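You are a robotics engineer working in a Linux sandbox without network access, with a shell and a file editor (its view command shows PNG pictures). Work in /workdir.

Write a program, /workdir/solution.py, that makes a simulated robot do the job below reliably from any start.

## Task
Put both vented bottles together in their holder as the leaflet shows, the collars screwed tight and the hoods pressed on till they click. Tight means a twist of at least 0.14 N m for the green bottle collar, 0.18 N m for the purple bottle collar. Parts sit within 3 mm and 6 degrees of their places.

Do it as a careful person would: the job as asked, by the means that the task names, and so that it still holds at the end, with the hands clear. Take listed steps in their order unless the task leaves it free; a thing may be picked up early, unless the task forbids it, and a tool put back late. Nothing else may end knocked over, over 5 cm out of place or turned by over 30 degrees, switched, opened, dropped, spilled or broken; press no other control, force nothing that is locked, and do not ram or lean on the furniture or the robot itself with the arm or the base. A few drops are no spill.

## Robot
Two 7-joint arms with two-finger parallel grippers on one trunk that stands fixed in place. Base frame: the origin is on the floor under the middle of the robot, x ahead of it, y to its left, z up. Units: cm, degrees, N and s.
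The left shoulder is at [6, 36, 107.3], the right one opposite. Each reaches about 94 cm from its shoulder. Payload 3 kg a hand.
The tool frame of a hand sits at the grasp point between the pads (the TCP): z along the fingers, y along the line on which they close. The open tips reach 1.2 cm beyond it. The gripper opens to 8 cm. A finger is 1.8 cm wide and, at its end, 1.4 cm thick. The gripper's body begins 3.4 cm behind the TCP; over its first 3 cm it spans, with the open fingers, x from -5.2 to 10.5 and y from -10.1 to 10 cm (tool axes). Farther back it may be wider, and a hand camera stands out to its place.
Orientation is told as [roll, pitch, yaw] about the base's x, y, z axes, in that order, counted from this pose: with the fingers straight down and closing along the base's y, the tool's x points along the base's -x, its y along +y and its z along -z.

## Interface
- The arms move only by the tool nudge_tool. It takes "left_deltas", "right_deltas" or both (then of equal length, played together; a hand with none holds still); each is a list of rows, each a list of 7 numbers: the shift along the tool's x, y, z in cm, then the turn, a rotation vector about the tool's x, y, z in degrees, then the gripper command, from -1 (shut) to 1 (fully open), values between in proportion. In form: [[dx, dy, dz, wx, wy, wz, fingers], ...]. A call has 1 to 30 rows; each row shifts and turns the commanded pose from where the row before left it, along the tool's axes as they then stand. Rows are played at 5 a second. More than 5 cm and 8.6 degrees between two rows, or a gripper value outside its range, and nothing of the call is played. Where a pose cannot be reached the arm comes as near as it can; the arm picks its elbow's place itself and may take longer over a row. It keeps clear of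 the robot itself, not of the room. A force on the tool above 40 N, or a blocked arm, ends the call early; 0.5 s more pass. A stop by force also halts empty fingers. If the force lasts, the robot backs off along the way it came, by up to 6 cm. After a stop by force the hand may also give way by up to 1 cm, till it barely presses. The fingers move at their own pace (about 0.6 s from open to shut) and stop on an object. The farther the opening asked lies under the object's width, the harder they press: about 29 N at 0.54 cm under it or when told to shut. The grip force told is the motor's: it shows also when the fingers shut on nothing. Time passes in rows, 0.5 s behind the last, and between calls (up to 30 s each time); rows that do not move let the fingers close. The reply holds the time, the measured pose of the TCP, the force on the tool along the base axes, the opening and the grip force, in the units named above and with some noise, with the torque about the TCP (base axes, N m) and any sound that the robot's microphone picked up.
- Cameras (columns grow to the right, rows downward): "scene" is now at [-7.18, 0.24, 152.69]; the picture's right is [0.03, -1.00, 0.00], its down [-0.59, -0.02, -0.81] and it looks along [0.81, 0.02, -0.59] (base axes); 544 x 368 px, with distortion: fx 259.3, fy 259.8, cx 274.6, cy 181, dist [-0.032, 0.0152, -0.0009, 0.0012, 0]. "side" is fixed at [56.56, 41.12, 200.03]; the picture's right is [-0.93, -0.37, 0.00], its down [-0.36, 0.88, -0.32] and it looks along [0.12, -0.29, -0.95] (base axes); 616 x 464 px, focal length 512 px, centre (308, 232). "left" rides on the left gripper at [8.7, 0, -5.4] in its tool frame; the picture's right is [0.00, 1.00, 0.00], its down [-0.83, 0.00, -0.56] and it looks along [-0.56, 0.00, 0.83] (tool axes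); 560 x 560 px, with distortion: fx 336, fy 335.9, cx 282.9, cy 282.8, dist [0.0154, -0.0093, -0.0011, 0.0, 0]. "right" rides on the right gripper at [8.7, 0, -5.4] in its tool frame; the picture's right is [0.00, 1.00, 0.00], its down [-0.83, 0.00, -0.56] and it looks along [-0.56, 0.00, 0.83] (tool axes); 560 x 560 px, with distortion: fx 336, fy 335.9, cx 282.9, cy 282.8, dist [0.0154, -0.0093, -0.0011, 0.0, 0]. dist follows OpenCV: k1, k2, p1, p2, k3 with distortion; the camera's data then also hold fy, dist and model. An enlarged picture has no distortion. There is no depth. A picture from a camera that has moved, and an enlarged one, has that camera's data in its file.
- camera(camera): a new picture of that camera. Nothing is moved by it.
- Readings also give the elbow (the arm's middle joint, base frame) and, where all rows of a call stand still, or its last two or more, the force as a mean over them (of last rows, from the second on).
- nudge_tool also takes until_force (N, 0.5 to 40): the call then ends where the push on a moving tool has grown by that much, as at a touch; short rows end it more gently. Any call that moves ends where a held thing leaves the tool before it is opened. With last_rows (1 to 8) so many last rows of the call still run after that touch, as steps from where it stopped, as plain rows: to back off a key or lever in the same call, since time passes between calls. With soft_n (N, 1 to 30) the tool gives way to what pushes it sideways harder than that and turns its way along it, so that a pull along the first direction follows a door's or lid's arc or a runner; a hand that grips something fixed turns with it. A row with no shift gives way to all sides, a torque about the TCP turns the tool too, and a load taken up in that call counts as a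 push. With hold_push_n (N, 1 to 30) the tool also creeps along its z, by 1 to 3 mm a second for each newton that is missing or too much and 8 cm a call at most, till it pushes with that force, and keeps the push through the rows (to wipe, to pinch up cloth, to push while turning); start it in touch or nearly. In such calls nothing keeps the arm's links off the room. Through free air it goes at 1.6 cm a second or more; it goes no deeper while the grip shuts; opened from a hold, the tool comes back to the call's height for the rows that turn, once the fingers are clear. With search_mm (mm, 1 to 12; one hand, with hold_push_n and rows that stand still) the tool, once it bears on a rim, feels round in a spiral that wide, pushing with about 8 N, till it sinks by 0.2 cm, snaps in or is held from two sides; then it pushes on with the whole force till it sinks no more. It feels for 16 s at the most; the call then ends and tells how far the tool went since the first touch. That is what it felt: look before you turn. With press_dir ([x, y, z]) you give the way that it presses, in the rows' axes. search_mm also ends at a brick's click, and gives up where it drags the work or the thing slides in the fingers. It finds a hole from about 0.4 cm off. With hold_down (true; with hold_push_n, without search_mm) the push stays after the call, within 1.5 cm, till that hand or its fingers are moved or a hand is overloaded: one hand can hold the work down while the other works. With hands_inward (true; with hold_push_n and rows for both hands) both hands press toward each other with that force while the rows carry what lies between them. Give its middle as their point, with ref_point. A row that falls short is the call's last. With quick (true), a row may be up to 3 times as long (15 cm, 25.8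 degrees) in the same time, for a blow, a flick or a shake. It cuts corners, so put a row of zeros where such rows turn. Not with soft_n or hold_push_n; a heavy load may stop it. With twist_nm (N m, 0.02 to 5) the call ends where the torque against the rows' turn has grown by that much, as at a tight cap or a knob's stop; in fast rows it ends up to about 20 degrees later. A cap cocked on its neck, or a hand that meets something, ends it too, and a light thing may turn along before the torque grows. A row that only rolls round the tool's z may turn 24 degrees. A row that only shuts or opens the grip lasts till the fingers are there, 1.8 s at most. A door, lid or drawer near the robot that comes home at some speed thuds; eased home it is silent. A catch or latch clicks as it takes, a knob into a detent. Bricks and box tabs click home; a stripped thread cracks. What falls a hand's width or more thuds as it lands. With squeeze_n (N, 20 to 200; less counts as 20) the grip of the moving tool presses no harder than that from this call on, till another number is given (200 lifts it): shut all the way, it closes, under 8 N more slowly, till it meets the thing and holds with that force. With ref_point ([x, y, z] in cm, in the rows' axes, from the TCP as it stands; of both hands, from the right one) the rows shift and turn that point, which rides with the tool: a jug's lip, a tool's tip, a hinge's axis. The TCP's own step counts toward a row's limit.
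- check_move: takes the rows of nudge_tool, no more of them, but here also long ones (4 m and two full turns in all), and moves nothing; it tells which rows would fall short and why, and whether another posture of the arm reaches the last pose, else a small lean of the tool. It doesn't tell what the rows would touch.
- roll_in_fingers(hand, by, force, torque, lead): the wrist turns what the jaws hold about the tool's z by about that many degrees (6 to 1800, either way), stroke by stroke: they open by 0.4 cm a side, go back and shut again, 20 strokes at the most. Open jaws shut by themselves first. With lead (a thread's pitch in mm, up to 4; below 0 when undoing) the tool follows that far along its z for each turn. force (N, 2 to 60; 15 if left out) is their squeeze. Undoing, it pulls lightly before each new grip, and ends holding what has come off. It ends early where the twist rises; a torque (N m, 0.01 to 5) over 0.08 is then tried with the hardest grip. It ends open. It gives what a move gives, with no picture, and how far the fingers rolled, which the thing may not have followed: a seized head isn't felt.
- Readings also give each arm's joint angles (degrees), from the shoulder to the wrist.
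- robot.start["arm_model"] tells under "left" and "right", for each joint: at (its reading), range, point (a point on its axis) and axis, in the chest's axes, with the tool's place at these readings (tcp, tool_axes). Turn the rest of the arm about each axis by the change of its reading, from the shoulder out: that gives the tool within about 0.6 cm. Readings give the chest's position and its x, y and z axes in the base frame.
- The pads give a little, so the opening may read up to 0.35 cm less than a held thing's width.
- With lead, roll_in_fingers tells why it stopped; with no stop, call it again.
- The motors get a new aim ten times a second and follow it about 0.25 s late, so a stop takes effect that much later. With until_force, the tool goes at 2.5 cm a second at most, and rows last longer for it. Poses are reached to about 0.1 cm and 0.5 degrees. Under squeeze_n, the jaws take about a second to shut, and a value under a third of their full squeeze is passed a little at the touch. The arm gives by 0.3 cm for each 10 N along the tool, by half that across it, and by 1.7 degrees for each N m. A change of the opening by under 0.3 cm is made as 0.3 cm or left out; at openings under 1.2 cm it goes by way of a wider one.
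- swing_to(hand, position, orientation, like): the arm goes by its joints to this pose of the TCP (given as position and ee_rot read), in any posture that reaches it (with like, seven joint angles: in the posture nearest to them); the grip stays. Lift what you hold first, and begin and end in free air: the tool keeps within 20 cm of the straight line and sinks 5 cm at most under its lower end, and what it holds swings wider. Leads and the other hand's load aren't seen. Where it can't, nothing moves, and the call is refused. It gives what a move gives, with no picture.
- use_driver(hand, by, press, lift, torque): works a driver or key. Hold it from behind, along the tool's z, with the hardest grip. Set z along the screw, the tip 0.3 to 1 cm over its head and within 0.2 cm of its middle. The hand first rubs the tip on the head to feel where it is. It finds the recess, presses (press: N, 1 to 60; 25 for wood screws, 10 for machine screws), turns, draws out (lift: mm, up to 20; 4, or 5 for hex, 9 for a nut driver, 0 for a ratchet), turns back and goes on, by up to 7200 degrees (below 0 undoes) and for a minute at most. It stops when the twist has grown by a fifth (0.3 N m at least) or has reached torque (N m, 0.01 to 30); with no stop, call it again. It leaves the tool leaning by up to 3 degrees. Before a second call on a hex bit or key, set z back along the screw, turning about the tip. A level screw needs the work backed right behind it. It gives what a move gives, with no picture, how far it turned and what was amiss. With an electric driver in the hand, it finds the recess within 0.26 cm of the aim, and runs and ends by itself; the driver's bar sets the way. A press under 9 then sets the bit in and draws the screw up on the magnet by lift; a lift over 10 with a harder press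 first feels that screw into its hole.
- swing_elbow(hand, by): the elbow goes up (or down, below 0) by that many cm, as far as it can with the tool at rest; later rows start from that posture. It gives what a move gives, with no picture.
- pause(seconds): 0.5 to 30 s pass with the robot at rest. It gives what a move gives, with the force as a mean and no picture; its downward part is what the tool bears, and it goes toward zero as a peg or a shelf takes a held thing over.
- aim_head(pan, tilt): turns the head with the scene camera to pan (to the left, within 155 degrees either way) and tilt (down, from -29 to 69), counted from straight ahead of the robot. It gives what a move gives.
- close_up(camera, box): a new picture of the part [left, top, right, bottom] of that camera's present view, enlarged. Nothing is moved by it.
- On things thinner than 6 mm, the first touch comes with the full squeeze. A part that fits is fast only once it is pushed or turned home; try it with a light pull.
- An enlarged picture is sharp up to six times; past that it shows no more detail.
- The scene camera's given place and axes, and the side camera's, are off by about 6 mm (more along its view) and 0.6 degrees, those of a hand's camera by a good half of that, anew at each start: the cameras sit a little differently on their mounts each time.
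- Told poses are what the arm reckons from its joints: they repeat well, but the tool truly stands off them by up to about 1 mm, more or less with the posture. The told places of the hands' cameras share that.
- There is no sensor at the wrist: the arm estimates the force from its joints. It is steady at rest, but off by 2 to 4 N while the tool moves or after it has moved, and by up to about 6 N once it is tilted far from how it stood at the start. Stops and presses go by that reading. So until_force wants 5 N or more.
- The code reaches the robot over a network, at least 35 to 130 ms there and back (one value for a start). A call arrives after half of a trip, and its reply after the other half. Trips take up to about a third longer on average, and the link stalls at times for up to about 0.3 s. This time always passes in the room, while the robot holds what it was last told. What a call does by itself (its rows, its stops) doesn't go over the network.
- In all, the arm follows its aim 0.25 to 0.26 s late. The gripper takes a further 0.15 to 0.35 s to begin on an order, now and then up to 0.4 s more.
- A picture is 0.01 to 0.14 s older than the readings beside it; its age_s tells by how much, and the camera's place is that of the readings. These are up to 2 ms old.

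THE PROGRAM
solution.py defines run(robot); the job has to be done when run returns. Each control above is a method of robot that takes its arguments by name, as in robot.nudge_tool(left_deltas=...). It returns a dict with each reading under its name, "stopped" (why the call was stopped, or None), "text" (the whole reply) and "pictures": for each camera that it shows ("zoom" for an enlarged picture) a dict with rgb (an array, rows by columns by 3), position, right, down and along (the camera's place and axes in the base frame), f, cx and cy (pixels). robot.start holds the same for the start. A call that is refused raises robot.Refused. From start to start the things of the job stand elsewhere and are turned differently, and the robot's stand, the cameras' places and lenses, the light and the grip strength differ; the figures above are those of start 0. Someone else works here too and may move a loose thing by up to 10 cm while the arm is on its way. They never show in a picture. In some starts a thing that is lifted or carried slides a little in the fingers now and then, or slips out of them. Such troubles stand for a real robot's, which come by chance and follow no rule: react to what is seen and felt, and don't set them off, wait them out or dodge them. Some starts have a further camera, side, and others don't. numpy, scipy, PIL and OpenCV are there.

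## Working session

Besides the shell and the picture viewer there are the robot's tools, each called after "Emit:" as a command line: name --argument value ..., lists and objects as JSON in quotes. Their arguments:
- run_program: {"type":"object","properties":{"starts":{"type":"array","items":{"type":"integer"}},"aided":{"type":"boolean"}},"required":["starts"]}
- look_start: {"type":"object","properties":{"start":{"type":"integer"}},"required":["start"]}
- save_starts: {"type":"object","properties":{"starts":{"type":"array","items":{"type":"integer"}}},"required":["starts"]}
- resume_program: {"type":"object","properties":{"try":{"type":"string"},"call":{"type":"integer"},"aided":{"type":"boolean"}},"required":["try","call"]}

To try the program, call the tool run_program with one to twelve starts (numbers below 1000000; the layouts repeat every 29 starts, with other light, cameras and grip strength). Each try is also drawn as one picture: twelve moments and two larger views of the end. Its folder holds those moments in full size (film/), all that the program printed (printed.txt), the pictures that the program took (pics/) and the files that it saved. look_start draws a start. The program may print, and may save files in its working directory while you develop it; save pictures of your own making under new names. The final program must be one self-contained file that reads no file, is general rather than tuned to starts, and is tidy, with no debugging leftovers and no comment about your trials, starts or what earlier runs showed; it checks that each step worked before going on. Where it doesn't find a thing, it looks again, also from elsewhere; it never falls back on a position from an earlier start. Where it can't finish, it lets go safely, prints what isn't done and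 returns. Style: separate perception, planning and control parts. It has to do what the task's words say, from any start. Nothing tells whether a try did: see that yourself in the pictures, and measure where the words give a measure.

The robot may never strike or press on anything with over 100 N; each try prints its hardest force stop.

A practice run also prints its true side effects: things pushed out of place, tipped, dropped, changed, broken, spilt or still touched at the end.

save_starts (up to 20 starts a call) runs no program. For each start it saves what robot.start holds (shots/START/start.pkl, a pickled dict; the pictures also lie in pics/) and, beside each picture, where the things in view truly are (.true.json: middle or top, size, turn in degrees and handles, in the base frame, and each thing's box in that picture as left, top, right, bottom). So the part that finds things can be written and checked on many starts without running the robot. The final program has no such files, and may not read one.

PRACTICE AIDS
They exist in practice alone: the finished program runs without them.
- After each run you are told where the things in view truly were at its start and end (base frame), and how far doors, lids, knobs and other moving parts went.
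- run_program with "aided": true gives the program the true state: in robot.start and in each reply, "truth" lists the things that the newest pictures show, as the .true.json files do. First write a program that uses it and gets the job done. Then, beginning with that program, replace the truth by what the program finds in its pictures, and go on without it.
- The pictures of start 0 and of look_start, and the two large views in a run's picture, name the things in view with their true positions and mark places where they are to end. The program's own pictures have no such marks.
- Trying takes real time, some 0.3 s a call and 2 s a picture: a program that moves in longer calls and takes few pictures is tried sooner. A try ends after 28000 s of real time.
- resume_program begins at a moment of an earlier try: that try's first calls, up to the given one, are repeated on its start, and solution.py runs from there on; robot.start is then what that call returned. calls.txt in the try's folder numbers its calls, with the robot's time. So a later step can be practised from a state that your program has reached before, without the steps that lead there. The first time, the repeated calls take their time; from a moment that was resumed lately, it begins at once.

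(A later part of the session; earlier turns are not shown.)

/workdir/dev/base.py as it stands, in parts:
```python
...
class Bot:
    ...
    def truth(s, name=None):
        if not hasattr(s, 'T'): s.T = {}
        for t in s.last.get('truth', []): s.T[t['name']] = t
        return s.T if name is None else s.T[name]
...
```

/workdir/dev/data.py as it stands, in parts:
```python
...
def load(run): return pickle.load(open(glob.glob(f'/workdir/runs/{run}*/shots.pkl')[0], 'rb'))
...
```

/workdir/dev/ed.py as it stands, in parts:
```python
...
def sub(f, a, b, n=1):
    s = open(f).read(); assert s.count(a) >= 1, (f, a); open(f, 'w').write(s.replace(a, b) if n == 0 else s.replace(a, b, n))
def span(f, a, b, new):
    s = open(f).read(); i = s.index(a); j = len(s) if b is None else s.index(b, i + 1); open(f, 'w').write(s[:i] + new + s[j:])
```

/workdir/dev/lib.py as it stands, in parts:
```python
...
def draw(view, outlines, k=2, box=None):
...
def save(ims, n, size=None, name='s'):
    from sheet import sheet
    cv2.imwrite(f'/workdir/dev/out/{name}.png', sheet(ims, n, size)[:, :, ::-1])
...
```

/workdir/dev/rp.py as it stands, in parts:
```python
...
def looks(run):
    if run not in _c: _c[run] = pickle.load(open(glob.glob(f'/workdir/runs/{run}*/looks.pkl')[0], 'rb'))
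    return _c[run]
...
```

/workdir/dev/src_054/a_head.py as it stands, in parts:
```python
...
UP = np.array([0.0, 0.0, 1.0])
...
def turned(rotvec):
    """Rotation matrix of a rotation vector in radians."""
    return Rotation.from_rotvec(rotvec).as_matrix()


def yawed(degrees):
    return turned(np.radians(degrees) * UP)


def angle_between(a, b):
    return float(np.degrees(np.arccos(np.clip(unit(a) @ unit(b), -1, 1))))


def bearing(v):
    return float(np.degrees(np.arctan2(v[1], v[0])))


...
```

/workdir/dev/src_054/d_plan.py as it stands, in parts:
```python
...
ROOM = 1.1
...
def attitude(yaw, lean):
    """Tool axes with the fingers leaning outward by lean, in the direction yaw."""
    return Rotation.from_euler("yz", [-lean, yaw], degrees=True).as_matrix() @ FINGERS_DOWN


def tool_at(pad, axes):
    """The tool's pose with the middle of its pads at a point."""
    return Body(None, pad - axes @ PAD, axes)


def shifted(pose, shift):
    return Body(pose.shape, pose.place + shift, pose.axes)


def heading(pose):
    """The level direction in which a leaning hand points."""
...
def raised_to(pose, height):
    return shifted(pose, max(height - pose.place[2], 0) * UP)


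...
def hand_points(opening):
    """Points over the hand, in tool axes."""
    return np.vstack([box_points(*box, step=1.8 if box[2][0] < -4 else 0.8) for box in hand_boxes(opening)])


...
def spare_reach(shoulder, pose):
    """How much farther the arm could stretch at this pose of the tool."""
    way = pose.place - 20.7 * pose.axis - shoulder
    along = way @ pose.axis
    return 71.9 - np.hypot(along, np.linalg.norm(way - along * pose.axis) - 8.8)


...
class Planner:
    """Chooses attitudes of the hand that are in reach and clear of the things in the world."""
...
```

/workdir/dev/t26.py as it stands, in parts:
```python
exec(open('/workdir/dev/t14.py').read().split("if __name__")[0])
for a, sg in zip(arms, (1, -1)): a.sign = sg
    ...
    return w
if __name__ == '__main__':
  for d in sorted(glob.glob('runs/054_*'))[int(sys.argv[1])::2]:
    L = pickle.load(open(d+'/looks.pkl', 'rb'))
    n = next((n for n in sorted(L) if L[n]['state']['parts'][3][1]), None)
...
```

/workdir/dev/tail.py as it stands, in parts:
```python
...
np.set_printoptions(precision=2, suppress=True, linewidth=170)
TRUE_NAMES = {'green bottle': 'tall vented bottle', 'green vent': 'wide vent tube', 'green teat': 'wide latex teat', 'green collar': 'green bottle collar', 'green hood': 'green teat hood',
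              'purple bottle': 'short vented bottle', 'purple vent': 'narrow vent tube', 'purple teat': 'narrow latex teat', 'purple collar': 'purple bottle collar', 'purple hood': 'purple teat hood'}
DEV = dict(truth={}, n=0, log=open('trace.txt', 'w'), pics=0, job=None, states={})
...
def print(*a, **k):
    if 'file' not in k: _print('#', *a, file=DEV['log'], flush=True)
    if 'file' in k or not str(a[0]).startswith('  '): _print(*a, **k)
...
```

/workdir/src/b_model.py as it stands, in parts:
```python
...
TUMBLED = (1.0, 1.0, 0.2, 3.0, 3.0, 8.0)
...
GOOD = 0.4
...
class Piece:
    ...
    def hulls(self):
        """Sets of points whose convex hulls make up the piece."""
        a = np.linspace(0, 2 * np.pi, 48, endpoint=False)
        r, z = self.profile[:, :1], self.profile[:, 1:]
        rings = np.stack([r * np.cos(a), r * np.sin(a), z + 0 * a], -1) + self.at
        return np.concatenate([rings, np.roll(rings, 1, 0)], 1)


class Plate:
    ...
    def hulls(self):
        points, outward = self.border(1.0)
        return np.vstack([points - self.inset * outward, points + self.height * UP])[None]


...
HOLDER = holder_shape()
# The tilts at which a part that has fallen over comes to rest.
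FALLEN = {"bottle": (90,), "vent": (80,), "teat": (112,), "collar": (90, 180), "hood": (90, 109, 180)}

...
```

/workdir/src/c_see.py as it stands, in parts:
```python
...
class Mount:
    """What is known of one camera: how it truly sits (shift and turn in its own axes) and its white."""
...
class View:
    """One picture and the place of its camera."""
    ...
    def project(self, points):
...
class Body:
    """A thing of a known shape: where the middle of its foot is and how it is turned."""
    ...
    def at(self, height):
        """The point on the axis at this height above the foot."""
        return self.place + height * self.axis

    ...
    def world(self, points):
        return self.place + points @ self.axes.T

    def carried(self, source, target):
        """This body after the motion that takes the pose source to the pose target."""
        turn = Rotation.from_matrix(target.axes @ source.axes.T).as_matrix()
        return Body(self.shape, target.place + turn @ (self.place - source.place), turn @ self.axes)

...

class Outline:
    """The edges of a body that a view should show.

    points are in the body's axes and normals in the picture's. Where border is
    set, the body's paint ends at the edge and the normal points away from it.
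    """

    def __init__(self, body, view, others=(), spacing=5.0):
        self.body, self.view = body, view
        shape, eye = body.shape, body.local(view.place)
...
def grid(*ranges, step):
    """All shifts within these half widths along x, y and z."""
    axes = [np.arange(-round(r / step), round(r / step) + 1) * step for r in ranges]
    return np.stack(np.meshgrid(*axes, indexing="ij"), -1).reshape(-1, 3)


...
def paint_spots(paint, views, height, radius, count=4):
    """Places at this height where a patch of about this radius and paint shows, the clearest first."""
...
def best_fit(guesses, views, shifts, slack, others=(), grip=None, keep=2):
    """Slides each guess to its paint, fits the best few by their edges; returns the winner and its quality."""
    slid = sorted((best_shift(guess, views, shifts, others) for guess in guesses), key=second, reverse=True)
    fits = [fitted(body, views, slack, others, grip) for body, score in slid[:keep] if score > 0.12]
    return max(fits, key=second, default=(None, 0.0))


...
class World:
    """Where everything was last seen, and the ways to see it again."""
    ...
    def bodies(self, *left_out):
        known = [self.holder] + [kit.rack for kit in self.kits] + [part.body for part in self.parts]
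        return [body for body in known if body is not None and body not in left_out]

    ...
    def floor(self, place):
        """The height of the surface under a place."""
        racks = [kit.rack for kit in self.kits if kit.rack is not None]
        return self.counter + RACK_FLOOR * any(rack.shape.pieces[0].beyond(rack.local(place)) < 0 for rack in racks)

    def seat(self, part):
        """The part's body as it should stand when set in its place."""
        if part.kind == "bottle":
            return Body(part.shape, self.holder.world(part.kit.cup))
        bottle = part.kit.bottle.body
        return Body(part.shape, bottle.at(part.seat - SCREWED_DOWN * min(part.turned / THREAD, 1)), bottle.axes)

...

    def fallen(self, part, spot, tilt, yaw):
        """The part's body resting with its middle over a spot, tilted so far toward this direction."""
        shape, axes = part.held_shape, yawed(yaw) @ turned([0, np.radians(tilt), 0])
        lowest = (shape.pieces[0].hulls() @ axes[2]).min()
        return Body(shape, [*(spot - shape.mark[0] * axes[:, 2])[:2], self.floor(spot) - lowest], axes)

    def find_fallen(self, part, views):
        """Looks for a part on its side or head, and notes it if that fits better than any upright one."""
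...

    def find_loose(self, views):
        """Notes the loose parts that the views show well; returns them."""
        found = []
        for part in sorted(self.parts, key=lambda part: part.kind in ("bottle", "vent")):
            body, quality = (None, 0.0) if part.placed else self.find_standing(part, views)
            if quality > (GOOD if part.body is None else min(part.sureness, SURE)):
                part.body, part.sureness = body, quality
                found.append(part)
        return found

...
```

```bash
cd /workdir && sed -n 308,342p src/c_see.py; for d in runs/055_*; do echo == $d; grep -v "^ *$" $d/printed.txt | cut -c1-200 | head -30; done
```

```text
    def step(self, tolerance):
        """One Gauss-Newton step; edges that miss by much more than tolerance (pixels) count little."""
        normal, side = np.diag(self.stiffness), -self.stiffness * self.moved
        for outline in self.outlines:
            misses = outline.misses()
            weights = outline.weights / (1 + (misses / outline.blur / tolerance) ** 2) ** 2
            weights *= outline.trust * min(1, 60 / outline.trust.sum()) / (0.4 * outline.blur) ** 2
            of_body, of_camera = outline.rates(self.pivot(outline.body))
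            rates = np.zeros((len(misses), len(self.moved)))
            first = 6 * self.bodies.index(outline.body)
            rates[:, first:first + 6] = np.hstack([of_body[:, :3] @ self.frame, of_body[:, 3:] @ self.frame])
            if self.calibrate:
                first = 6 * (len(self.bodies) + self.views.index(outline.view))
                rates[:, first:first + 6] = rates[:, -7:-1] = of_camera
                rates[:, -1] = of_body[:, 2]
            normal += rates.T @ (rates * weights[:, None])
            side += rates.T @ (weights * misses)
        change = np.linalg.solve(normal, side)
        self.moved += change
        for body, own in zip(self.bodies, change[:6 * len(self.bodies)].reshape(-1, 6)):
            swung = body.swung(turned(self.frame @ own[3:]), self.pivot(body))
            body.place, body.axes = swung.place + self.frame @ own[:3] + self.calibrate * change[-1] * UP, swung.axes
        if self.calibrate:
            self.views[0].mount.offset = self.moved[-7:-1].copy()
            for view, wobble in zip(self.views, self.moved[6 * len(self.bodies):-7].reshape(-1, 6)):
                view.wobble = wobble.copy()
                view.update()

    def quality(self, body):
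        """From 0 to 1: how well edges and paint bear the body out, in the views that show it."""
        marks, weights = [], []
        for outline in self.outlines:
            if outline.body is body and outline.border.sum() >= 8:
                near = np.exp(-0.5 * (outline.misses() / outline.blur / 0.8) ** 2) * np.sqrt(outline.weights)
                paint = outline.contrast(np.zeros((1, 3)))[0]
== runs/055_start1
skip green collar the green collar has been moved
DROP purple vent    0/10 [79.1, -30.5, 96.6] tilt 0 yaw -132.0 [3.4, 3.4, 8.6]
DROP green vent     3/11 [75.3, 24.9, 98.1] tilt 180 yaw -152.0 [4.4, 4.4, 11.6]
DROP purple teat    1/9 [68.2, -16.6, 93.4] tilt 0 yaw -168.0 [3.4, 3.4, 4.0]
DROP green teat     4/9 [68.3, 25.7, 92.7] tilt 116 yaw -165.0 [4.4, 4.4, 4.0]
DROP purple collar  3/8 [75.6, -13.7, 92.5] tilt 0 yaw -169.0 [4.4, 4.4, 2.2]
DROP purple hood    1/10 [73.1, -26.1, 93.6] tilt 90 yaw -112.0 [4.4, 4.4, 4.5]
DROP green hood     7/11 [73.6, 18.4, 94.0] tilt 18 yaw 160.0 [5.4, 5.4, 4.5]
calls 173 pics 52 real 341 cpu 39
== runs/055_start11
skip green teat the left hand met something
skip green hood the green hood has shifted
DROP purple vent    4/10 [85.0, -18.0, 92.6] tilt 89 yaw -96.0 [3.4, 3.4, 8.6]
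DROP green vent     2/10 [70.6, 30.1, 92.8] tilt 80 yaw -11.0 [4.4, 4.4, 11.6]
DROP purple teat    7/8 [71.4, -1.2, 104.3] tilt 0 yaw 168.0 [3.4, 3.4, 4.0]
DROP purple collar  1/8 [78.4, -13.7, 92.5] tilt 0 yaw -176.0 [4.4, 4.4, 2.2]
DROP green collar   1/8 [75.1, 20.2, 92.5] tilt 0 yaw -180.0 [5.4, 5.4, 2.2]
DROP purple hood    6/10 [71.4, -7.5, 93.4] tilt 85 yaw -173.0 [4.4, 4.4, 4.5]
calls 166 pics 51 real 326 cpu 40
== runs/055_start2
DROP purple vent    0/10 [80.1, -31.1, 96.6] tilt 0 yaw -143.0 [3.4, 3.4, 8.6]
DROP green vent     8/10 [86.3, 2.6, 92.4] tilt 80 yaw 82.0 [4.4, 4.4, 11.6]
DROP purple teat    6/8 [72.4, -2.8, 104.3] tilt 0 yaw 165.0 [3.4, 3.4, 4.0]
DROP green teat     7/8 [73.9, 8.3, 107.3] tilt 0 yaw 148.0 [4.4, 4.4, 4.0]
DROP purple collar  6/8 [73.0, -3.2, 104.9] tilt 51 yaw -172.0 [4.4, 4.4, 2.2]
DROP green collar   3/8 [75.9, 19.2, 92.5] tilt 0 yaw -179.0 [5.4, 5.4, 2.2]
DROP purple hood    6/10 [72.9, -22.5, 93.5] tilt 109 yaw -176.0 [4.4, 4.4, 4.5]
DROP green hood     2/10 [67.3, 28.2, 93.6] tilt 0 yaw -179.0 [5.4, 5.4, 4.5]
calls 188 pics 54 real 369 cpu 40
== runs/055_start5
DROP purple vent    7/10 [80.9, -12.7, 92.5] tilt 87 yaw 135.0 [3.4, 3.4, 8.6]
DROP green vent     2/10 [75.4, 29.9, 92.8] tilt 80 yaw -176.0 [4.4, 4.4, 11.6]
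DROP purple teat    3/8 [71.3, -12.8, 93.4] tilt 0 yaw -165.0 [3.4, 3.4, 4.0]
DROP green teat     3/8 [68.0, 19.5, 93.4] tilt 0 yaw -180.0 [4.4, 4.4, 4.0]
DROP purple collar  9/11 [69.5, -8.3, 92.1] tilt 180 yaw 33.0 [4.4, 4.4, 2.2]
DROP green collar   3/8 [74.9, 19.2, 92.5] tilt 0 yaw 179.0 [5.4, 5.4, 2.2]
DROP purple hood    7/10 [89.1, -2.5, 93.2] tilt 0 yaw 140.0 [4.4, 4.4, 4.5]
DROP green hood     3/10 [67.6, 38.8, 94.0] tilt 162 yaw 162.0 [5.4, 5.4, 4.5]
calls 183 pics 54 real 358 cpu 40
== runs/055_start8
calls 42 pics 16 real 119 cpu 25
Traceback (most recent call last):
  File "solution.py", line 1976, in run
    try: _run(Spy(robot))
         ~~~~^^^^^^^^^^^^
  File "solution.py", line 1989, in _run
    arm = job.take(part)
  File "solution.py", line 1561, in take
    arm, pose = self.planner.pick(self.arms, part)
                ~~~~~~~~~~~~~~~~~^^^^^^^^^^^^^^^^^
  File "solution.py", line 1141, in pick
    under = world.stack(part.kit) if world.is_near_seat(part) else []
                                     ~~~~~~~~~~~~~~~~~~^^^^^^
  File "solution.py", line 958, in is_near_seat
    return part.body is not None and np.linalg.norm(part.body.place - self.seat(part).place) < 3
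                                                                      ~~~~~~~~~^^^^^^
  File "solution.py", line 817, in seat
    return Body(part.shape, bottle.at(part.seat - SCREWED_DOWN * min(part.turned / THREAD, 1)), bottle.axes)
                            ^^^^^^^^^
AttributeError: 'NoneType' object has no attribute 'at'
== runs/055_start9
DROP purple vent    6/10 [74.6, -11.5, 92.6] tilt 89 yaw 72.0 [3.4, 3.4, 8.6]
DROP green vent     5/10 [81.4, 19.4, 92.3] tilt 80 yaw 177.0 [4.4, 4.4, 11.6]
DROP purple teat    3/9 [70.4, -18.0, 93.4] tilt 0 yaw -163.0 [3.4, 3.4, 4.0]
DROP green teat     0/9 [69.1, 21.1, 93.4] tilt 0 yaw 179.0 [4.4, 4.4, 4.0]
DROP purple collar  1/8 [77.4, -15.1, 92.5] tilt 0 yaw -168.0 [4.4, 4.4, 2.2]
DROP green collar   7/8 [90.6, -2.2, 92.1] tilt 180 yaw 46.0 [5.4, 5.4, 2.2]
DROP purple hood    9/11 [75.0, -7.6, 93.4] tilt 85 yaw -178.0 [4.4, 4.4, 4.5]
DROP green hood     2/10 [68.3, 27.1, 93.6] tilt 0 yaw -177.0 [5.4, 5.4, 4.5]
calls 182 pics 54 real 345 cpu 40
```

```bash
cd /workdir && cat dev/data.py | head -40; sed -n 1,25p dev/t14.py; cat > dev/t30.py <<'E'
exec(open('/workdir/dev/t26.py').read().split("if __name__")[0].replace("exec(open('/workdir/dev/t14.py').read().split(\"", "") if 0 else open('/workdir/dev/t14.py').read().split("if __name__")[0])
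for a, sg in zip(arms, (1, -1)): a.sign = sg
import pickle, time
TN = {'green bottle': 'tall vented bottle', 'green vent': 'wide vent tube', 'green teat': 'wide latex teat', 'green collar': 'green bottle collar', 'green hood': 'green teat hood',
              'purple bottle': 'short vented bottle', 'purple vent': 'narrow vent tube', 'purple teat': 'narrow latex teat', 'purple collar': 'purple bottle collar', 'purple hood': 'purple teat hood'}
def restore(st):
    w = World(); w.counter = st['counter']; f = lambda sh, b: None if b is None else Body(sh, *b)
    w.holder = f(HOLDER, st['holder'])
    for k, b in zip(w.kits, st['racks']): k.rack = f(k.rack_shape, b)
    for p, (b, placed, held, turned_, fast) in zip(w.parts, st['parts']):
        p.body = f(p.held_shape if held else p.shape, b); p.placed = placed; p.turned = turned_; p.fastened = fast
    return w
def view_of(l):
    rgb = cv2.imdecode(l['rgb'], 1); m = Mount(dict(rgb=rgb)); s = l['state']['arms'][l['side'] == 'right']; m.offset, m.white = s[0].copy(), s[1]
    return View(dict(l['cam'], rgb=rgb), m, (Body(None, *l['hand'][:2]), l['hand'][2]))
if __name__ == '__main__':
    ims = []
    for d in sorted(glob.glob('runs/055_*'))[int(sys.argv[1])::2]:
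        if d.endswith('t8'): continue
        L = pickle.load(open(d+'/looks.pkl', 'rb')); ns = sorted(L)[-8:]; truth = L[ns[-1]]['truth']
        for i in range(10):
            w = restore(L[ns[-1]]['state']); p = w.parts[i]; t = truth[TN[p.name]]
            if p.placed or t['tilt'] < 25: continue
            y = t['centre'][1]; k = int(np.argmin([abs(y - v) for v in (-30, -12, 12, 30)]))
            views = [view_of(L[n]) for n in ns[2*k:2*k+2]]
            t0 = time.time(); w.find_loose(views); up = p.sureness if p.body is not None else 0
            t1 = time.time(); w.find_fallen(p, views)
            b = p.body
            print(d[-7:], '%-14s' % p.name, t['centre'], 'tilt', t['tilt'], '| upright %.2f' % up, 'None' if b is None else 'q %.2f err %s tilt %.0f dir %.0f' % (p.sureness, b.at(b.shape.height/2) - t['centre'], b.tilt, bearing(b.axis)), '%.0fs %.0fs' % (t1-t0, time.time()-t1), flush=True)
            c = views[0].project(np.array(t['centre'])); c = np.clip(c, 90, 470)
            im = draw(views[0], [] if b is None else [Outline(b, views[0], w.bodies(b))], 2, (c[0]-90, c[1]-90, c[0]+90, c[1]+90)); ims.append(im)
    save(ims, 4, name='s' + sys.argv[1])
E
(OMP_NUM_THREADS=1 python dev/t30.py 0 > /tmp/a0 2>&1 & OMP_NUM_THREADS=1 python dev/t30.py 1 > /tmp/a1 2>&1; wait); cat /tmp/a0 /tmp/a1
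```

```text
import pickle, glob, numpy as np
from scipy.spatial.transform import Rotation as Rot
def load(run): return pickle.load(open(glob.glob(f'/workdir/runs/{run}*/shots.pkl')[0], 'rb'))
def truth_of(S):
    T = {}
    for s in S:
        for t in s.get('truth') or []: T.setdefault(t['name'], t)
    return T
def hand_of(s):
    h = s['cam']
    if h not in ('left', 'right'): return None
    r = s['read']
    return np.array(r[h+'_position']), Rot.from_euler('xyz', r[h+'_ee_rot'], degrees=True).as_matrix() @ np.diag([-1., 1, -1]), r[h+'_grip_width']
exec(open('/workdir/dev/lib.py').read())
import time, json
class Ar:
    def __init__(s, sg): s.shoulder = np.array([6, 36*sg, 107.3]); s.side = 'LR'[sg < 0]
arms = [Ar(1), Ar(-1)]
def yl(p): return '%.0f/%.0f' % (np.degrees(np.arctan2(*heading(p)[1::-1])), 180 - angle_between(p.axis, UP))
def world(s):
    T = {}
    for f in glob.glob(f'/workdir/shots/{s}/pics/*.true.json'):
        j = json.load(open(f)); j = j if isinstance(j, list) else j['things']
        for t in j: T[t['name']] = t
    w = World(); h = T['twin bottle holder']; w.holder = true_body(HOLDER, h)
    for k, side in zip(w.kits, ('right', 'left')):
        k.rack = true_body(k.rack_shape, T[NAMES[side]['rack']])
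        for p in k.parts:
            if p.kind == 'hood' or p.name == 'green collar': p.body = true_body(p.shape, T[NAMES[side][p.kind]])
            else: p.body = w.seat(p); p.placed = True
    return w, h
if __name__ == '__main__':
  for s in range(15):
    w, h = world(s); P = Planner(w); kit = w.kits[0]; collar = kit.collar; bottle = kit.bottle.body
    out = '%d %s %g' % (s, h['centre'][:2], h['yaw'])
    hand = hand_points(collar.width + ROOM)
    TG = {(a.side, lean): P.turning_grips(a, collar, lean) for a in arms for lean in range(0, 31, 5)}
    TP = {k: np.array([p.world(hand) for p in v[0]]) for k, v in TG.items()}
_start1 purple hood    [73.1, -26.1, 93.6] tilt 90 | upright 0.00 q 0.85 err [-0.02 -0.11 -0.1 ] tilt 89 dir -23 1s 2s
_start1 green vent     [75.3, 24.9, 98.1] tilt 180 | upright 0.00 None 2s 2s
_start1 green teat     [68.3, 25.7, 92.7] tilt 116 | upright 0.00 q 0.77 err [-0.    0.09 -0.03] tilt 115 dir 99 2s 1s
_start2 purple collar  [73.0, -3.2, 104.9] tilt 51 | upright 0.00 None 1s 1s
_start2 purple hood    [72.9, -22.5, 93.5] tilt 109 | upright 0.00 q 0.84 err [ 0.09 -0.12 -0.04] tilt 110 dir 106 1s 1s
_start2 green vent     [86.3, 2.6, 92.4] tilt 80 | upright 0.00 q 0.71 err [-0.01 -0.19 -0.03] tilt 79 dir 164 2s 1s
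start11 purple vent    [85.0, -18.0, 92.6] tilt 89 | upright 0.00 q 0.74 err [-0.15  0.07 -0.08] tilt 88 dir -2 1s 1s
start11 purple hood    [71.4, -7.5, 93.4] tilt 85 | upright 0.00 q 0.45 err [-0.04  0.02 -0.27] tilt 109 dir 78 2s 3s
start11 green vent     [70.6, 30.1, 92.8] tilt 80 | upright 0.00 None 1s 1s
_start5 purple vent    [80.9, -12.7, 92.5] tilt 87 | upright 0.00 q 0.67 err [-0.03 -0.11 -0.01] tilt 86 dir 43 1s 1s
_start5 purple collar  [69.5, -8.3, 92.1] tilt 180 | upright 0.41 q 0.68 err [ 0.04 -0.05 -0.07] tilt 180 dir 102 1s 1s
_start5 green vent     [75.4, 29.9, 92.8] tilt 80 | upright 0.00 q 0.68 err [-0.05  0.08 -0.01] tilt 79 dir -91 2s 1s
_start5 green hood     [67.6, 38.8, 94.0] tilt 162 | upright 0.00 None 1s 3s
_start9 purple vent    [74.6, -11.5, 92.6] tilt 89 | upright 0.00 q 0.69 err [ 0.03 -0.12 -0.11] tilt 88 dir 163 2s 1s
_start9 purple hood    [75.0, -7.6, 93.4] tilt 85 | upright 0.00 q 0.53 err [ 0.03 -0.09 -0.07] tilt 85 dir 94 2s 2s
_start9 green vent     [81.4, 19.4, 92.3] tilt 80 | upright 0.00 q 0.48 err [ 0.   -0.01 -0.03] tilt 80 dir -91 2s 2s
_start9 green collar   [90.6, -2.2, 92.1] tilt 180 | upright 0.00 q 0.57 err [ 0.08 -0.11 -0.16] tilt 176 dir 18 1s 1s
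```

View /workdir/dev/out/s0.png

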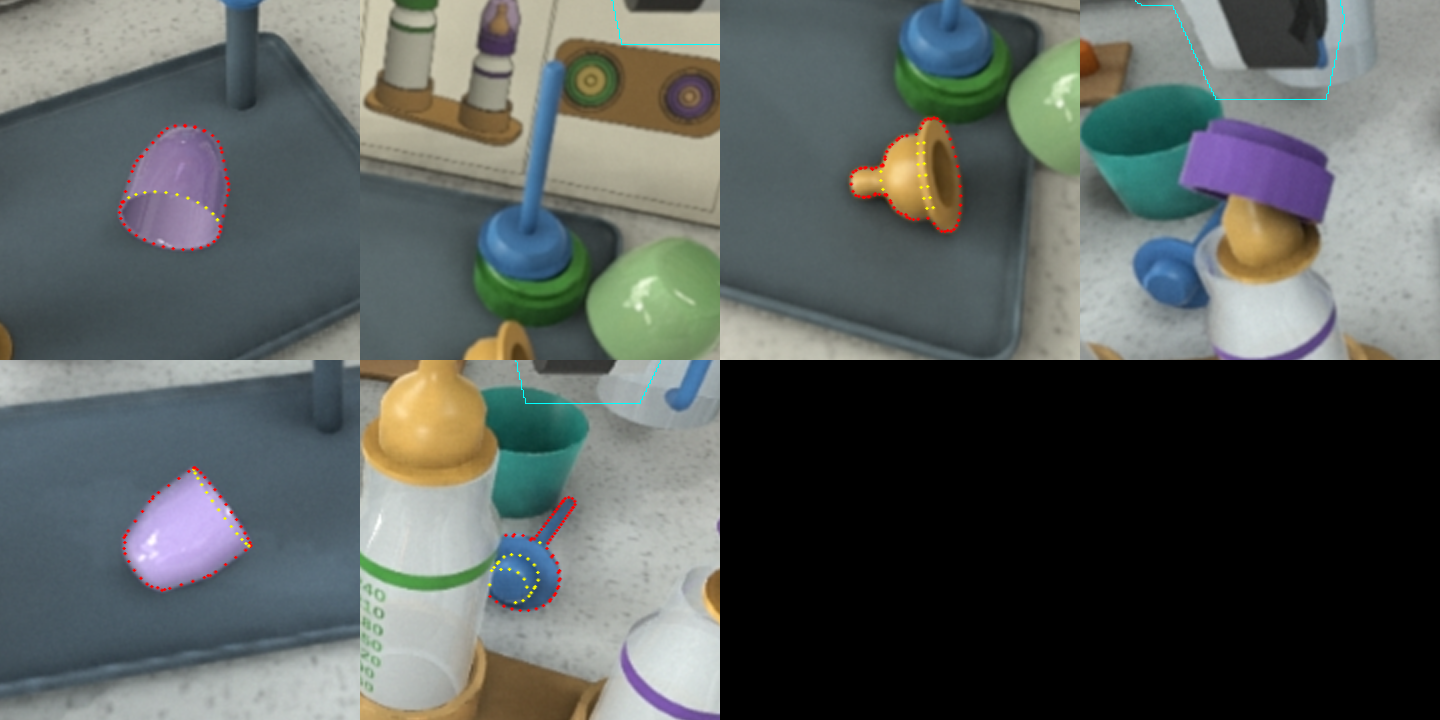

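View /workdir/dev/out/s1.png

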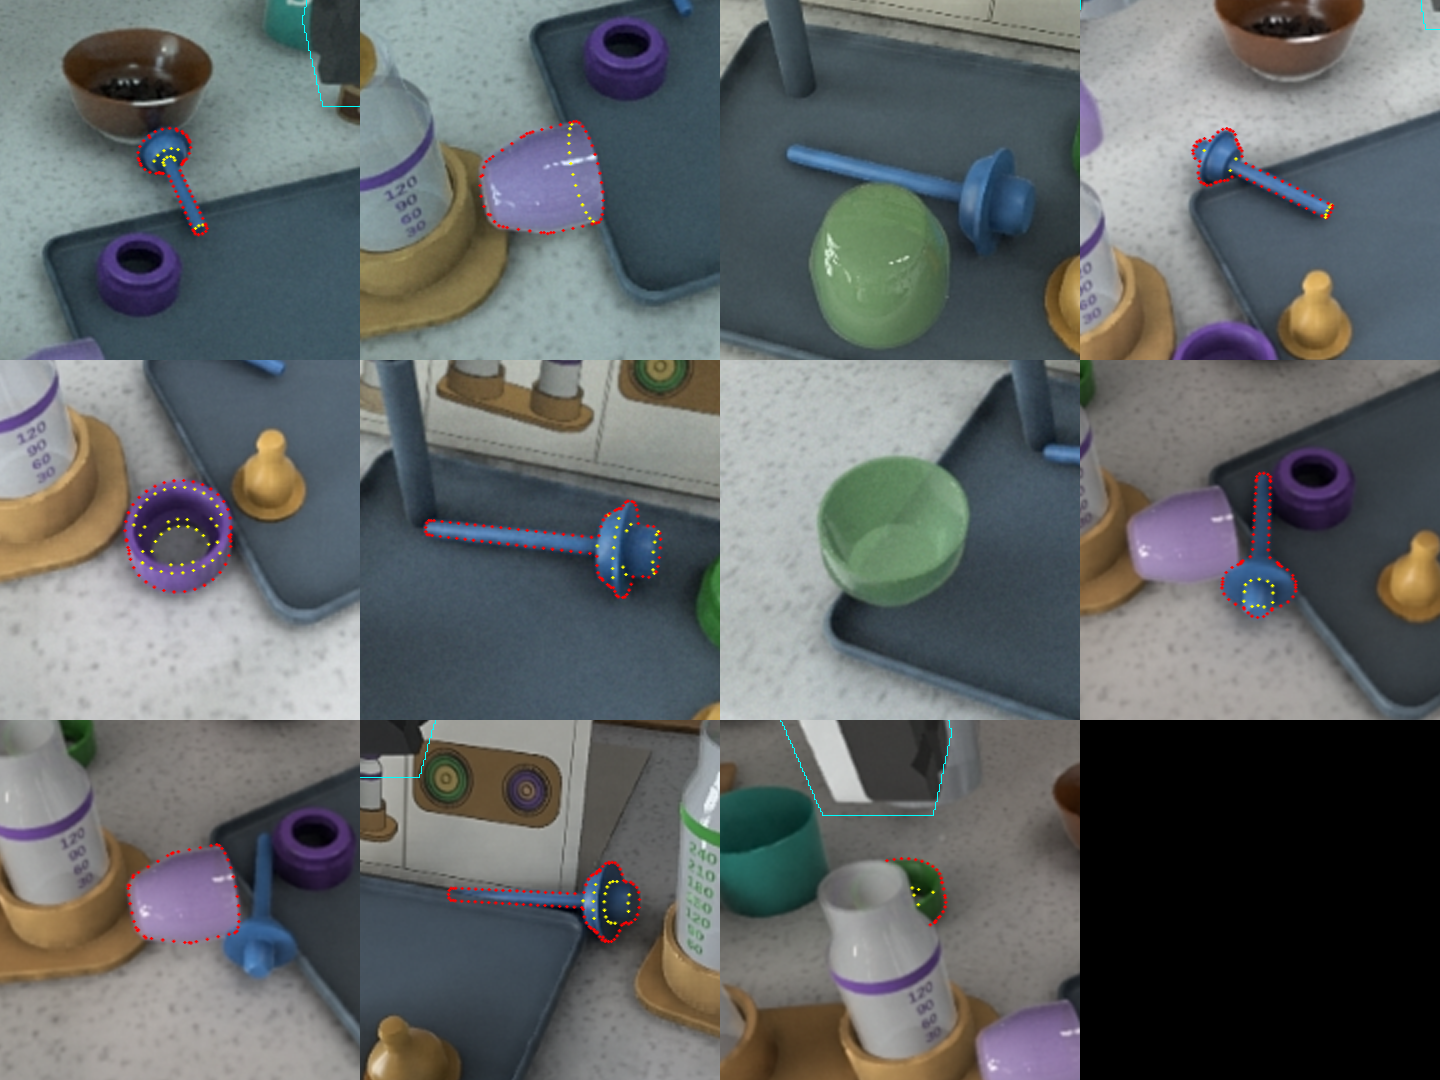

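```bash
cd /workdir && python - <<'E'
import cv2, glob, json, numpy as np, pickle
ims=[cv2.imread(f'shots/{s}/pics/'+[f for f in sorted(__import__('os').listdir(f'shots/{s}/pics')) if f.endswith('scene.png')][0]) for s in (0,1,2,3,4,5,6,7,8)]
ims=[cv2.resize(i,(544,368)) for i in ims]
cv2.imwrite('dev/out/s.png', np.vstack([np.hstack(ims[i:i+3]) for i in (0,3,6)]))
own=('vent','teat','collar','bottle','hood')
for s in range(15):
    T={}
    for f in glob.glob(f'shots/{s}/pics/*.true.json'):
        j=json.load(open(f)); j=j if isinstance(j,list) else j['things']
        for t in j: T[t['name']]=t
    print(s, [(n[:14], [round(v) for v in (t.get('centre') or t.get('top') or [0,0])[:2]]) for n,t in T.items() if not any(k in n for k in own)])
st=pickle.load(open('shots/0/start.pkl','rb')); print(st['arm_model']['right'])
E
```

```text
0 []
1 []
2 []
3 []
4 []
5 []
6 []
7 []
8 []
9 []
10 []
11 []
12 [('coffee bean di', [94, -18]), ('dark coffee po', [91, -34])]
13 [('dark coffee po', [91, -34])]
14 []
{'at': [6.48, -17.19, 10.11, 114.84, 2.99, 82.13, 15.71], 'range': [[-164.0, 164.0], [-99.0, 99.0], [-164.0, 164.0], [6.0, 174.0], [-164.0, 164.0], [-33.0, 179.0], [-209.0, 119.0]], 'point': [[6.0, -36.0, 0.0], [6.0, -36.0, 0.0], [-3.28, -37.05, 30.19], [4.27, -34.74, 32.59], [41.85, -23.71, 35.48], [41.85, -23.71, 35.48], [50.32, -21.32, 24.77]], 'axis': [[0.0, 0.0, 1.0], [-0.1128, 0.9936, 0.0], [-0.2937, -0.0333, 0.9553], [-0.2776, 0.9593, -0.0519], [0.9534, 0.2685, -0.1373], [-0.2711, 0.9626, -0.0002], [-0.0002, -0.0003, -1.0]], 'slides': [False, False, False, False, False, False, False], 'tcp': [50.32, -21.33, 14.77], 'tool_axes': [[-1.0, -0.0003, 0.0002], [-0.0003, 1.0, -0.0003], [-0.0002, -0.0003, -1.0]]}
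```

View /workdir/dev/out/s.png

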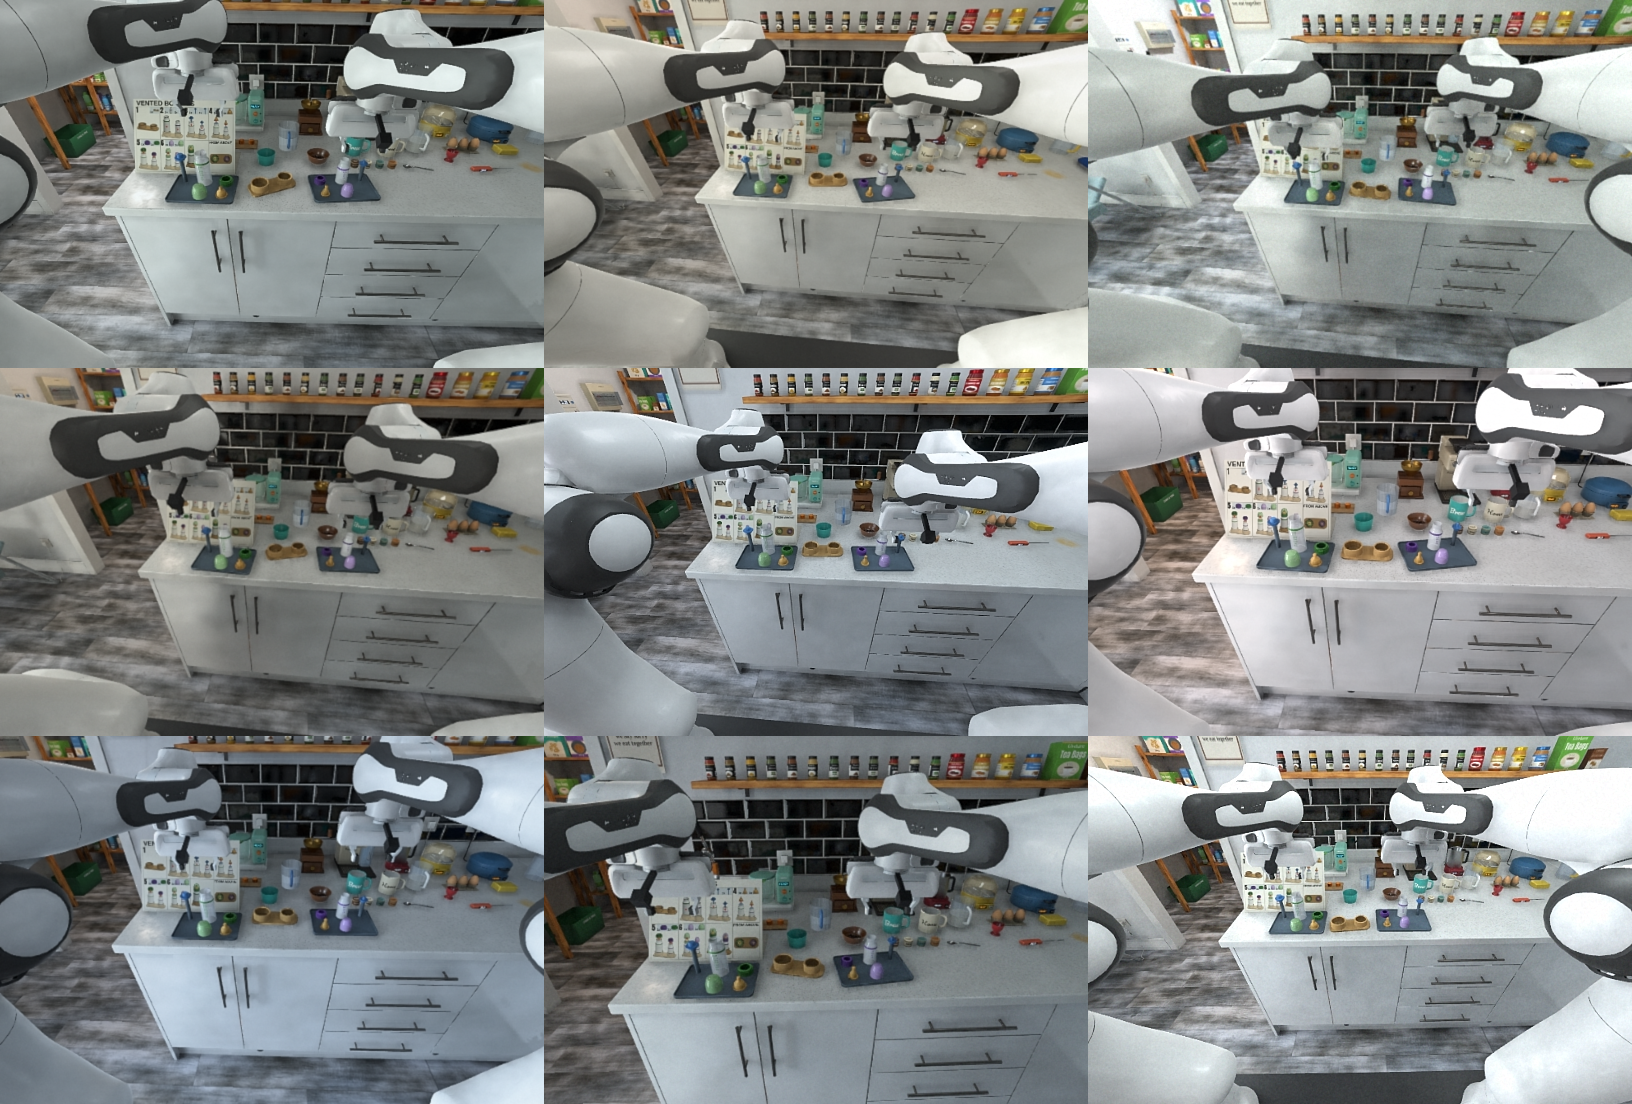

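```bash
cd /workdir && cat > dev/t31.py <<'E'
exec(open('/workdir/dev/t30.py').read().split("if __name__ == '__main__':\n    ims")[0])
cases = []
for d in sorted(glob.glob('runs/055_*')):
    if d.endswith('t8'): continue
    L = pickle.load(open(d+'/looks.pkl', 'rb')); ns = sorted(L)[-8:]; truth = L[ns[-1]]['truth']
    for i in range(10):
        w = restore(L[ns[-1]]['state']); p = w.parts[i]; t = truth[TN[p.name]]
        if p.placed or t['tilt'] < 25: continue
        y = t['centre'][1]; k = int(np.argmin([abs(y - v) for v in (-30, -12, 12, 30)]))
        views = [view_of(L[n]) for n in ns[2*k:2*k+2]]
        w.find_fallen(p, views)
        if p.body is None: continue
        cases.append((d, L[sorted(L)[10]]['state'], i, p.body.place, p.body.axes))
pickle.dump(cases, open('dev/fallen.pkl', 'wb'))
E
python dev/t31.py; cat > dev/t32.py <<'E'
exec(open('/workdir/dev/t30.py').read().split("if __name__ == '__main__':\n    ims")[0])
def scene(st, i, place, axes):
    w = restore(st); p = w.parts[i]
    for q in [q for step in zip(*(k.parts for k in w.kits)) for q in step]:
        if q is p: break
        q.body = w.seat(q); q.placed = q.fastened = True
    p.body = Body(p.held_shape, place, axes); return w, p
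if __name__ == '__main__':
  for d, st, i, place, axes in pickle.load(open('dev/fallen.pkl', 'rb')):
    w, p = scene(st, i, place, axes); P = Planner(w); b = p.body
    print(d[-7:], p.name, b.at(p.hold), 'tilt %.0f dir %.0f' % (b.tilt, bearing(b.axis)), 'holder', w.holder.place[:2])
    for arm in arms:
        for flip in (0, 180):
            ok = []
            for lean in range(-55, 40, 5):
                good = 0
                for roll in (0, -15, 15, -30, 30):
                    yaw = bearing(b.axis) + flip
                    pose = raised_to(tool_at(b.at(p.hold), turned(np.radians(roll)*b.axis) @ attitude(yaw, lean)), w.floor(b.middle) + 1.6 + abs(roll)/30)
                    room = P.room(pose.world(hand_points(p.width + ROOM))[None], w.bodies(b))[0]
                    q7 = (arm.sign*(yaw - bearing(pose.place - arm.shoulder)) + 230) % 360 - 230
                    good += room > 0.1 and spare_reach(arm.shoulder, shifted(pose, 2*UP)) > 0.7 and -200 < q7 < 112
                if good: ok.append('%d(%d:%d)' % (lean, angle_between(pose.axis, -b.axis), good))
            if ok: print('    ', arm.side, flip, *ok)
E
python dev/t32.py
```

```text
_start1 purple hood [ 72.68 -26.04  93.5 ] tilt 89 dir -23 holder [76.93  2.5 ]
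     L 180 -55(144:1) -50(139:1) -45(134:1)
     R 0 -15(74:1) -10(79:1) -5(84:3) 0(89:3) 5(94:3) 10(99:1) 15(104:1) 20(109:1) 25(114:1) 30(119:1) 35(124:1)
     R 180 -55(144:1) -50(139:1) -45(134:1) -40(129:1) -35(124:1) -30(119:1) -25(114:1) -20(109:1) -15(104:1) -10(99:1) -5(94:3) 0(89:3) 5(84:2)
_start1 green teat [68.35 25.43 92.84] tilt 115 dir 99 holder [76.93  2.5 ]
     L 0 -15(100:1) -10(105:1) -5(110:1) 0(115:1) 5(120:1) 10(125:1) 15(130:1) 20(135:1) 25(140:1) 30(145:1) 35(150:1)
     L 180 -40(155:1) -35(150:1) -30(145:1) -25(140:1) -20(135:1) -15(130:1) -10(125:1) -5(120:1) 0(115:1) 5(110:1) 10(105:1)
start11 purple vent [ 89.24 -18.05  92.67] tilt 88 dir -2 holder [71.99  3.46]
     R 0 20(107:1) 25(112:1) 30(117:1)
     R 180 -50(137:1) -45(132:1) -40(127:1) -35(122:1) -30(117:1) -25(112:1) -20(107:1)
start11 purple hood [71.27 -7.88 93.26] tilt 109 dir 78 holder [71.99  3.46]
     L 0 20(128:1) 25(133:1)
     R 0 20(128:2) 25(133:2) 30(138:1) 35(143:1)
_start2 purple hood [ 73.1  -23.01  93.61] tilt 110 dir 106 holder [73.5   2.84]
     R 0 -55(54:1) -50(59:1) -45(64:1) -40(69:1) -35(74:1) -30(79:1) -25(84:1) -20(89:1) -15(94:3) -10(99:3) -5(104:3) 0(109:3) 5(114:3) 10(119:3) 15(124:3) 20(129:2) 25(134:1) 30(139:1) 35(144:1)
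     R 180 -50(159:1) -45(154:1) -40(149:1) -35(144:1) -30(139:1) -25(134:1) -20(129:2) -15(124:3) -10(119:3) -5(114:3) 0(109:3) 5(104:3) 10(99:3) 15(94:3) 20(89:1) 25(84:1) 30(79:1) 35(74:1)
_start2 green vent [80.71  4.01 93.46] tilt 79 dir 164 holder [73.5   2.84]
_start5 purple vent [84.09 -9.82 92.79] tilt 86 dir 43 holder [74.42  2.69]
_start5 purple collar [69.54 -8.34 91.28] tilt 180 dir 102 holder [74.42  2.69]
     L 180 -5(175:1) 0(179:1)
     R 0 0(179:1) 5(175:2) 10(170:2) 15(165:2) 20(160:3) 25(155:1)
     R 180 -55(125:2) -50(130:4) -45(135:3) -40(140:2) -35(145:2) -30(150:1) -25(155:1) -20(160:2) -15(165:1) -10(170:1) -5(175:1) 0(179:1)
_start5 green vent [75.21 24.18 93.89] tilt 79 dir -91 holder [74.42  2.69]
     L 0 -35(44:2) -30(49:2) -25(54:2) -20(59:2) -15(64:2) -10(69:3) -5(74:3) 0(79:3) 5(84:3)
     L 180 -40(119:1) -35(114:1) -30(109:2) -25(104:2) -20(99:2) -15(94:2) -10(89:2) -5(84:3) 0(79:3) 5(74:3) 10(69:3) 15(64:2) 20(59:2) 25(54:2) 30(49:2)
_start9 purple vent [ 70.42 -10.33  92.62] tilt 88 dir 163 holder [78.58  2.65]
     L 0 -10(78:1)
     L 180 10(78:1)
     R 0 -10(78:1)
     R 180 10(78:1)
_start9 purple hood [75.06 -8.12 93.29] tilt 85 dir 94 holder [78.58  2.65]
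     L 180 -5(89:1) 0(84:1)
     R 0 0(84:1) 5(89:1) 10(94:1) 15(99:1) 20(104:2) 25(109:1) 30(114:1) 35(119:1)
     R 180 -55(139:1) -50(134:1) -45(129:1) -20(104:1) -15(99:1) -10(94:1) -5(89:1) 0(84:1)
_start9 green vent [81.32 13.58 93.31] tilt 80 dir -91 holder [78.58  2.65]
     L 0 25(104:2) 30(109:2) 35(114:2)
     L 180 -55(134:2) -50(129:1) -45(124:1)
_start9 green collar [90.72 -2.3  91.19] tilt 176 dir 18 holder [78.58  2.65]
     R 180 -40(143:1)
```

```bash
cd /workdir && cat dev/ed.py && python - <<'E'
exec(open('dev/ed.py').read())
span(C, '    def fallen(self, part, spot, tilt, yaw):', '    def find_loose(self, views):', '''    def rested(self, body):
        """The body raised or lowered till it just touches the surface under it."""
        return shifted(body, (self.floor(body.middle) - body.hull()[:, 2].min()) * UP)

    def find_fallen(self, part, views):
        """Looks for a part on its side or head, and notes it if that fits clearly better than any upright one."""
        shape, others = part.held_shape, self.bodies(part.body)
        least = GOOD if part.body is None else part.sureness + 0.1
        for spot in paint_spots(shape.paint, views, self.counter + shape.radius, shape.mark[1], count=3):
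            for tilt in FALLEN[part.kind]:
                tipped = [yawed(yaw) @ turned([0, np.radians(tilt), 0]) for yaw in range(0, 360, 8)]
                guesses = [self.rested(Body(shape, spot - shape.mark[0] * axes[:, 2], axes)) for axes in tipped]
                body, quality = best_fit(guesses, views, grid(2.0, 2.0, 0, step=0.25), TUMBLED, others, keep=4)
                if quality > least:
                    part.body, part.sureness, least = body, quality, quality

''')
sub(C, '''    def carried(self, source, target):''', '''    def hull(self):
        """Points round the body's first piece."""
        return self.world(self.shape.pieces[0].hulls()[:, :48].reshape(-1, 3))

    def carried(self, source, target):''')
sub(D, '''def shifted(pose, shift):
    return Body(pose.shape, pose.place + shift, pose.axes)


''', '')
sub(C, '''class Outline:
''', '''def shifted(body, shift):
    return Body(body.shape, body.place + shift, body.axes)


class Outline:
''')
sub(B, '"hood": (90, 109, 180)}', '"hood": (90, 109, 165, 180)}')
E
sed -n '/def rested/,/def find_loose/p' src/c_see.py | head -30
(OMP_NUM_THREADS=1 python dev/t30.py 0 > /tmp/a0 2>&1 & OMP_NUM_THREADS=1 python dev/t30.py 1 > /tmp/a1 2>&1; wait); cat /tmp/a0 /tmp/a1
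```

```text
A, B, C, D, E, T = 'src/a_head.py', 'src/b_model.py', 'src/c_see.py', 'src/d_plan.py', 'src/e_act.py', 'dev/tail.py'
def sub(f, a, b, n=1):
    s = open(f).read(); assert s.count(a) >= 1, (f, a); open(f, 'w').write(s.replace(a, b) if n == 0 else s.replace(a, b, n))
def span(f, a, b, new):
    s = open(f).read(); i = s.index(a); j = len(s) if b is None else s.index(b, i + 1); open(f, 'w').write(s[:i] + new + s[j:])
    def rested(self, body):
        """The body raised or lowered till it just touches the surface under it."""
        return shifted(body, (self.floor(body.middle) - body.hull()[:, 2].min()) * UP)

    def find_fallen(self, part, views):
        """Looks for a part on its side or head, and notes it if that fits clearly better than any upright one."""
        shape, others = part.held_shape, self.bodies(part.body)
        least = GOOD if part.body is None else part.sureness + 0.1
        for spot in paint_spots(shape.paint, views, self.counter + shape.radius, shape.mark[1], count=3):
            for tilt in FALLEN[part.kind]:
                tipped = [yawed(yaw) @ turned([0, np.radians(tilt), 0]) for yaw in range(0, 360, 8)]
                guesses = [self.rested(Body(shape, spot - shape.mark[0] * axes[:, 2], axes)) for axes in tipped]
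                body, quality = best_fit(guesses, views, grid(2.0, 2.0, 0, step=0.25), TUMBLED, others, keep=4)
                if quality > least:
                    part.body, part.sureness, least = body, quality, quality

    def find_loose(self, views):
_start1 purple hood    [73.1, -26.1, 93.6] tilt 90 | upright 0.00 q 0.85 err [-0.03 -0.11 -0.09] tilt 89 dir -23 1s 6s
_start1 green vent     [75.3, 24.9, 98.1] tilt 180 | upright 0.00 None 1s 3s
_start1 green teat     [68.3, 25.7, 92.7] tilt 116 | upright 0.00 q 0.77 err [-0.    0.11 -0.04] tilt 115 dir 99 2s 2s
_start2 purple collar  [73.0, -3.2, 104.9] tilt 51 | upright 0.00 None 1s 4s
_start2 purple hood    [72.9, -22.5, 93.5] tilt 109 | upright 0.00 q 0.84 err [ 0.09 -0.12 -0.04] tilt 110 dir 106 1s 4s
_start2 green vent     [86.3, 2.6, 92.4] tilt 80 | upright 0.00 q 0.71 err [-0.01 -0.19 -0.03] tilt 79 dir 164 1s 1s
start11 purple vent    [85.0, -18.0, 92.6] tilt 89 | upright 0.00 q 0.74 err [-0.15  0.07 -0.08] tilt 88 dir -2 1s 2s
start11 purple hood    [71.4, -7.5, 93.4] tilt 85 | upright 0.00 q 0.58 err [-0.16  0.1  -0.11] tilt 84 dir 94 1s 7s
start11 green vent     [70.6, 30.1, 92.8] tilt 80 | upright 0.00 q 0.76 err [-0.03 -0.05  0.04] tilt 80 dir -97 1s 3s
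_start5 purple vent    [80.9, -12.7, 92.5] tilt 87 | upright 0.00 q 0.68 err [-0.01 -0.1  -0.04] tilt 86 dir 43 1s 2s
_start5 purple collar  [69.5, -8.3, 92.1] tilt 180 | upright 0.41 q 0.68 err [ 0.04 -0.05 -0.07] tilt 180 dir 102 1s 2s
_start5 green vent     [75.4, 29.9, 92.8] tilt 80 | upright 0.00 q 0.68 err [-0.05  0.07 -0.01] tilt 79 dir -91 1s 2s
_start5 green hood     [67.6, 38.8, 94.0] tilt 162 | upright 0.00 q 0.81 err [-0.16  0.04  0.02] tilt 162 dir 91 1s 5s
_start9 purple vent    [74.6, -11.5, 92.6] tilt 89 | upright 0.00 q 0.70 err [ 0.03 -0.11 -0.12] tilt 88 dir 163 1s 2s
_start9 purple hood    [75.0, -7.6, 93.4] tilt 85 | upright 0.00 q 0.53 err [ 0.03 -0.09 -0.07] tilt 85 dir 94 1s 6s
_start9 green vent     [81.4, 19.4, 92.3] tilt 80 | upright 0.00 q 0.48 err [-0.   -0.   -0.02] tilt 80 dir -91 1s 2s
_start9 green collar   [90.6, -2.2, 92.1] tilt 180 | upright 0.00 q 0.57 err [ 0.08 -0.11 -0.16] tilt 176 dir 18 1s 3s
```

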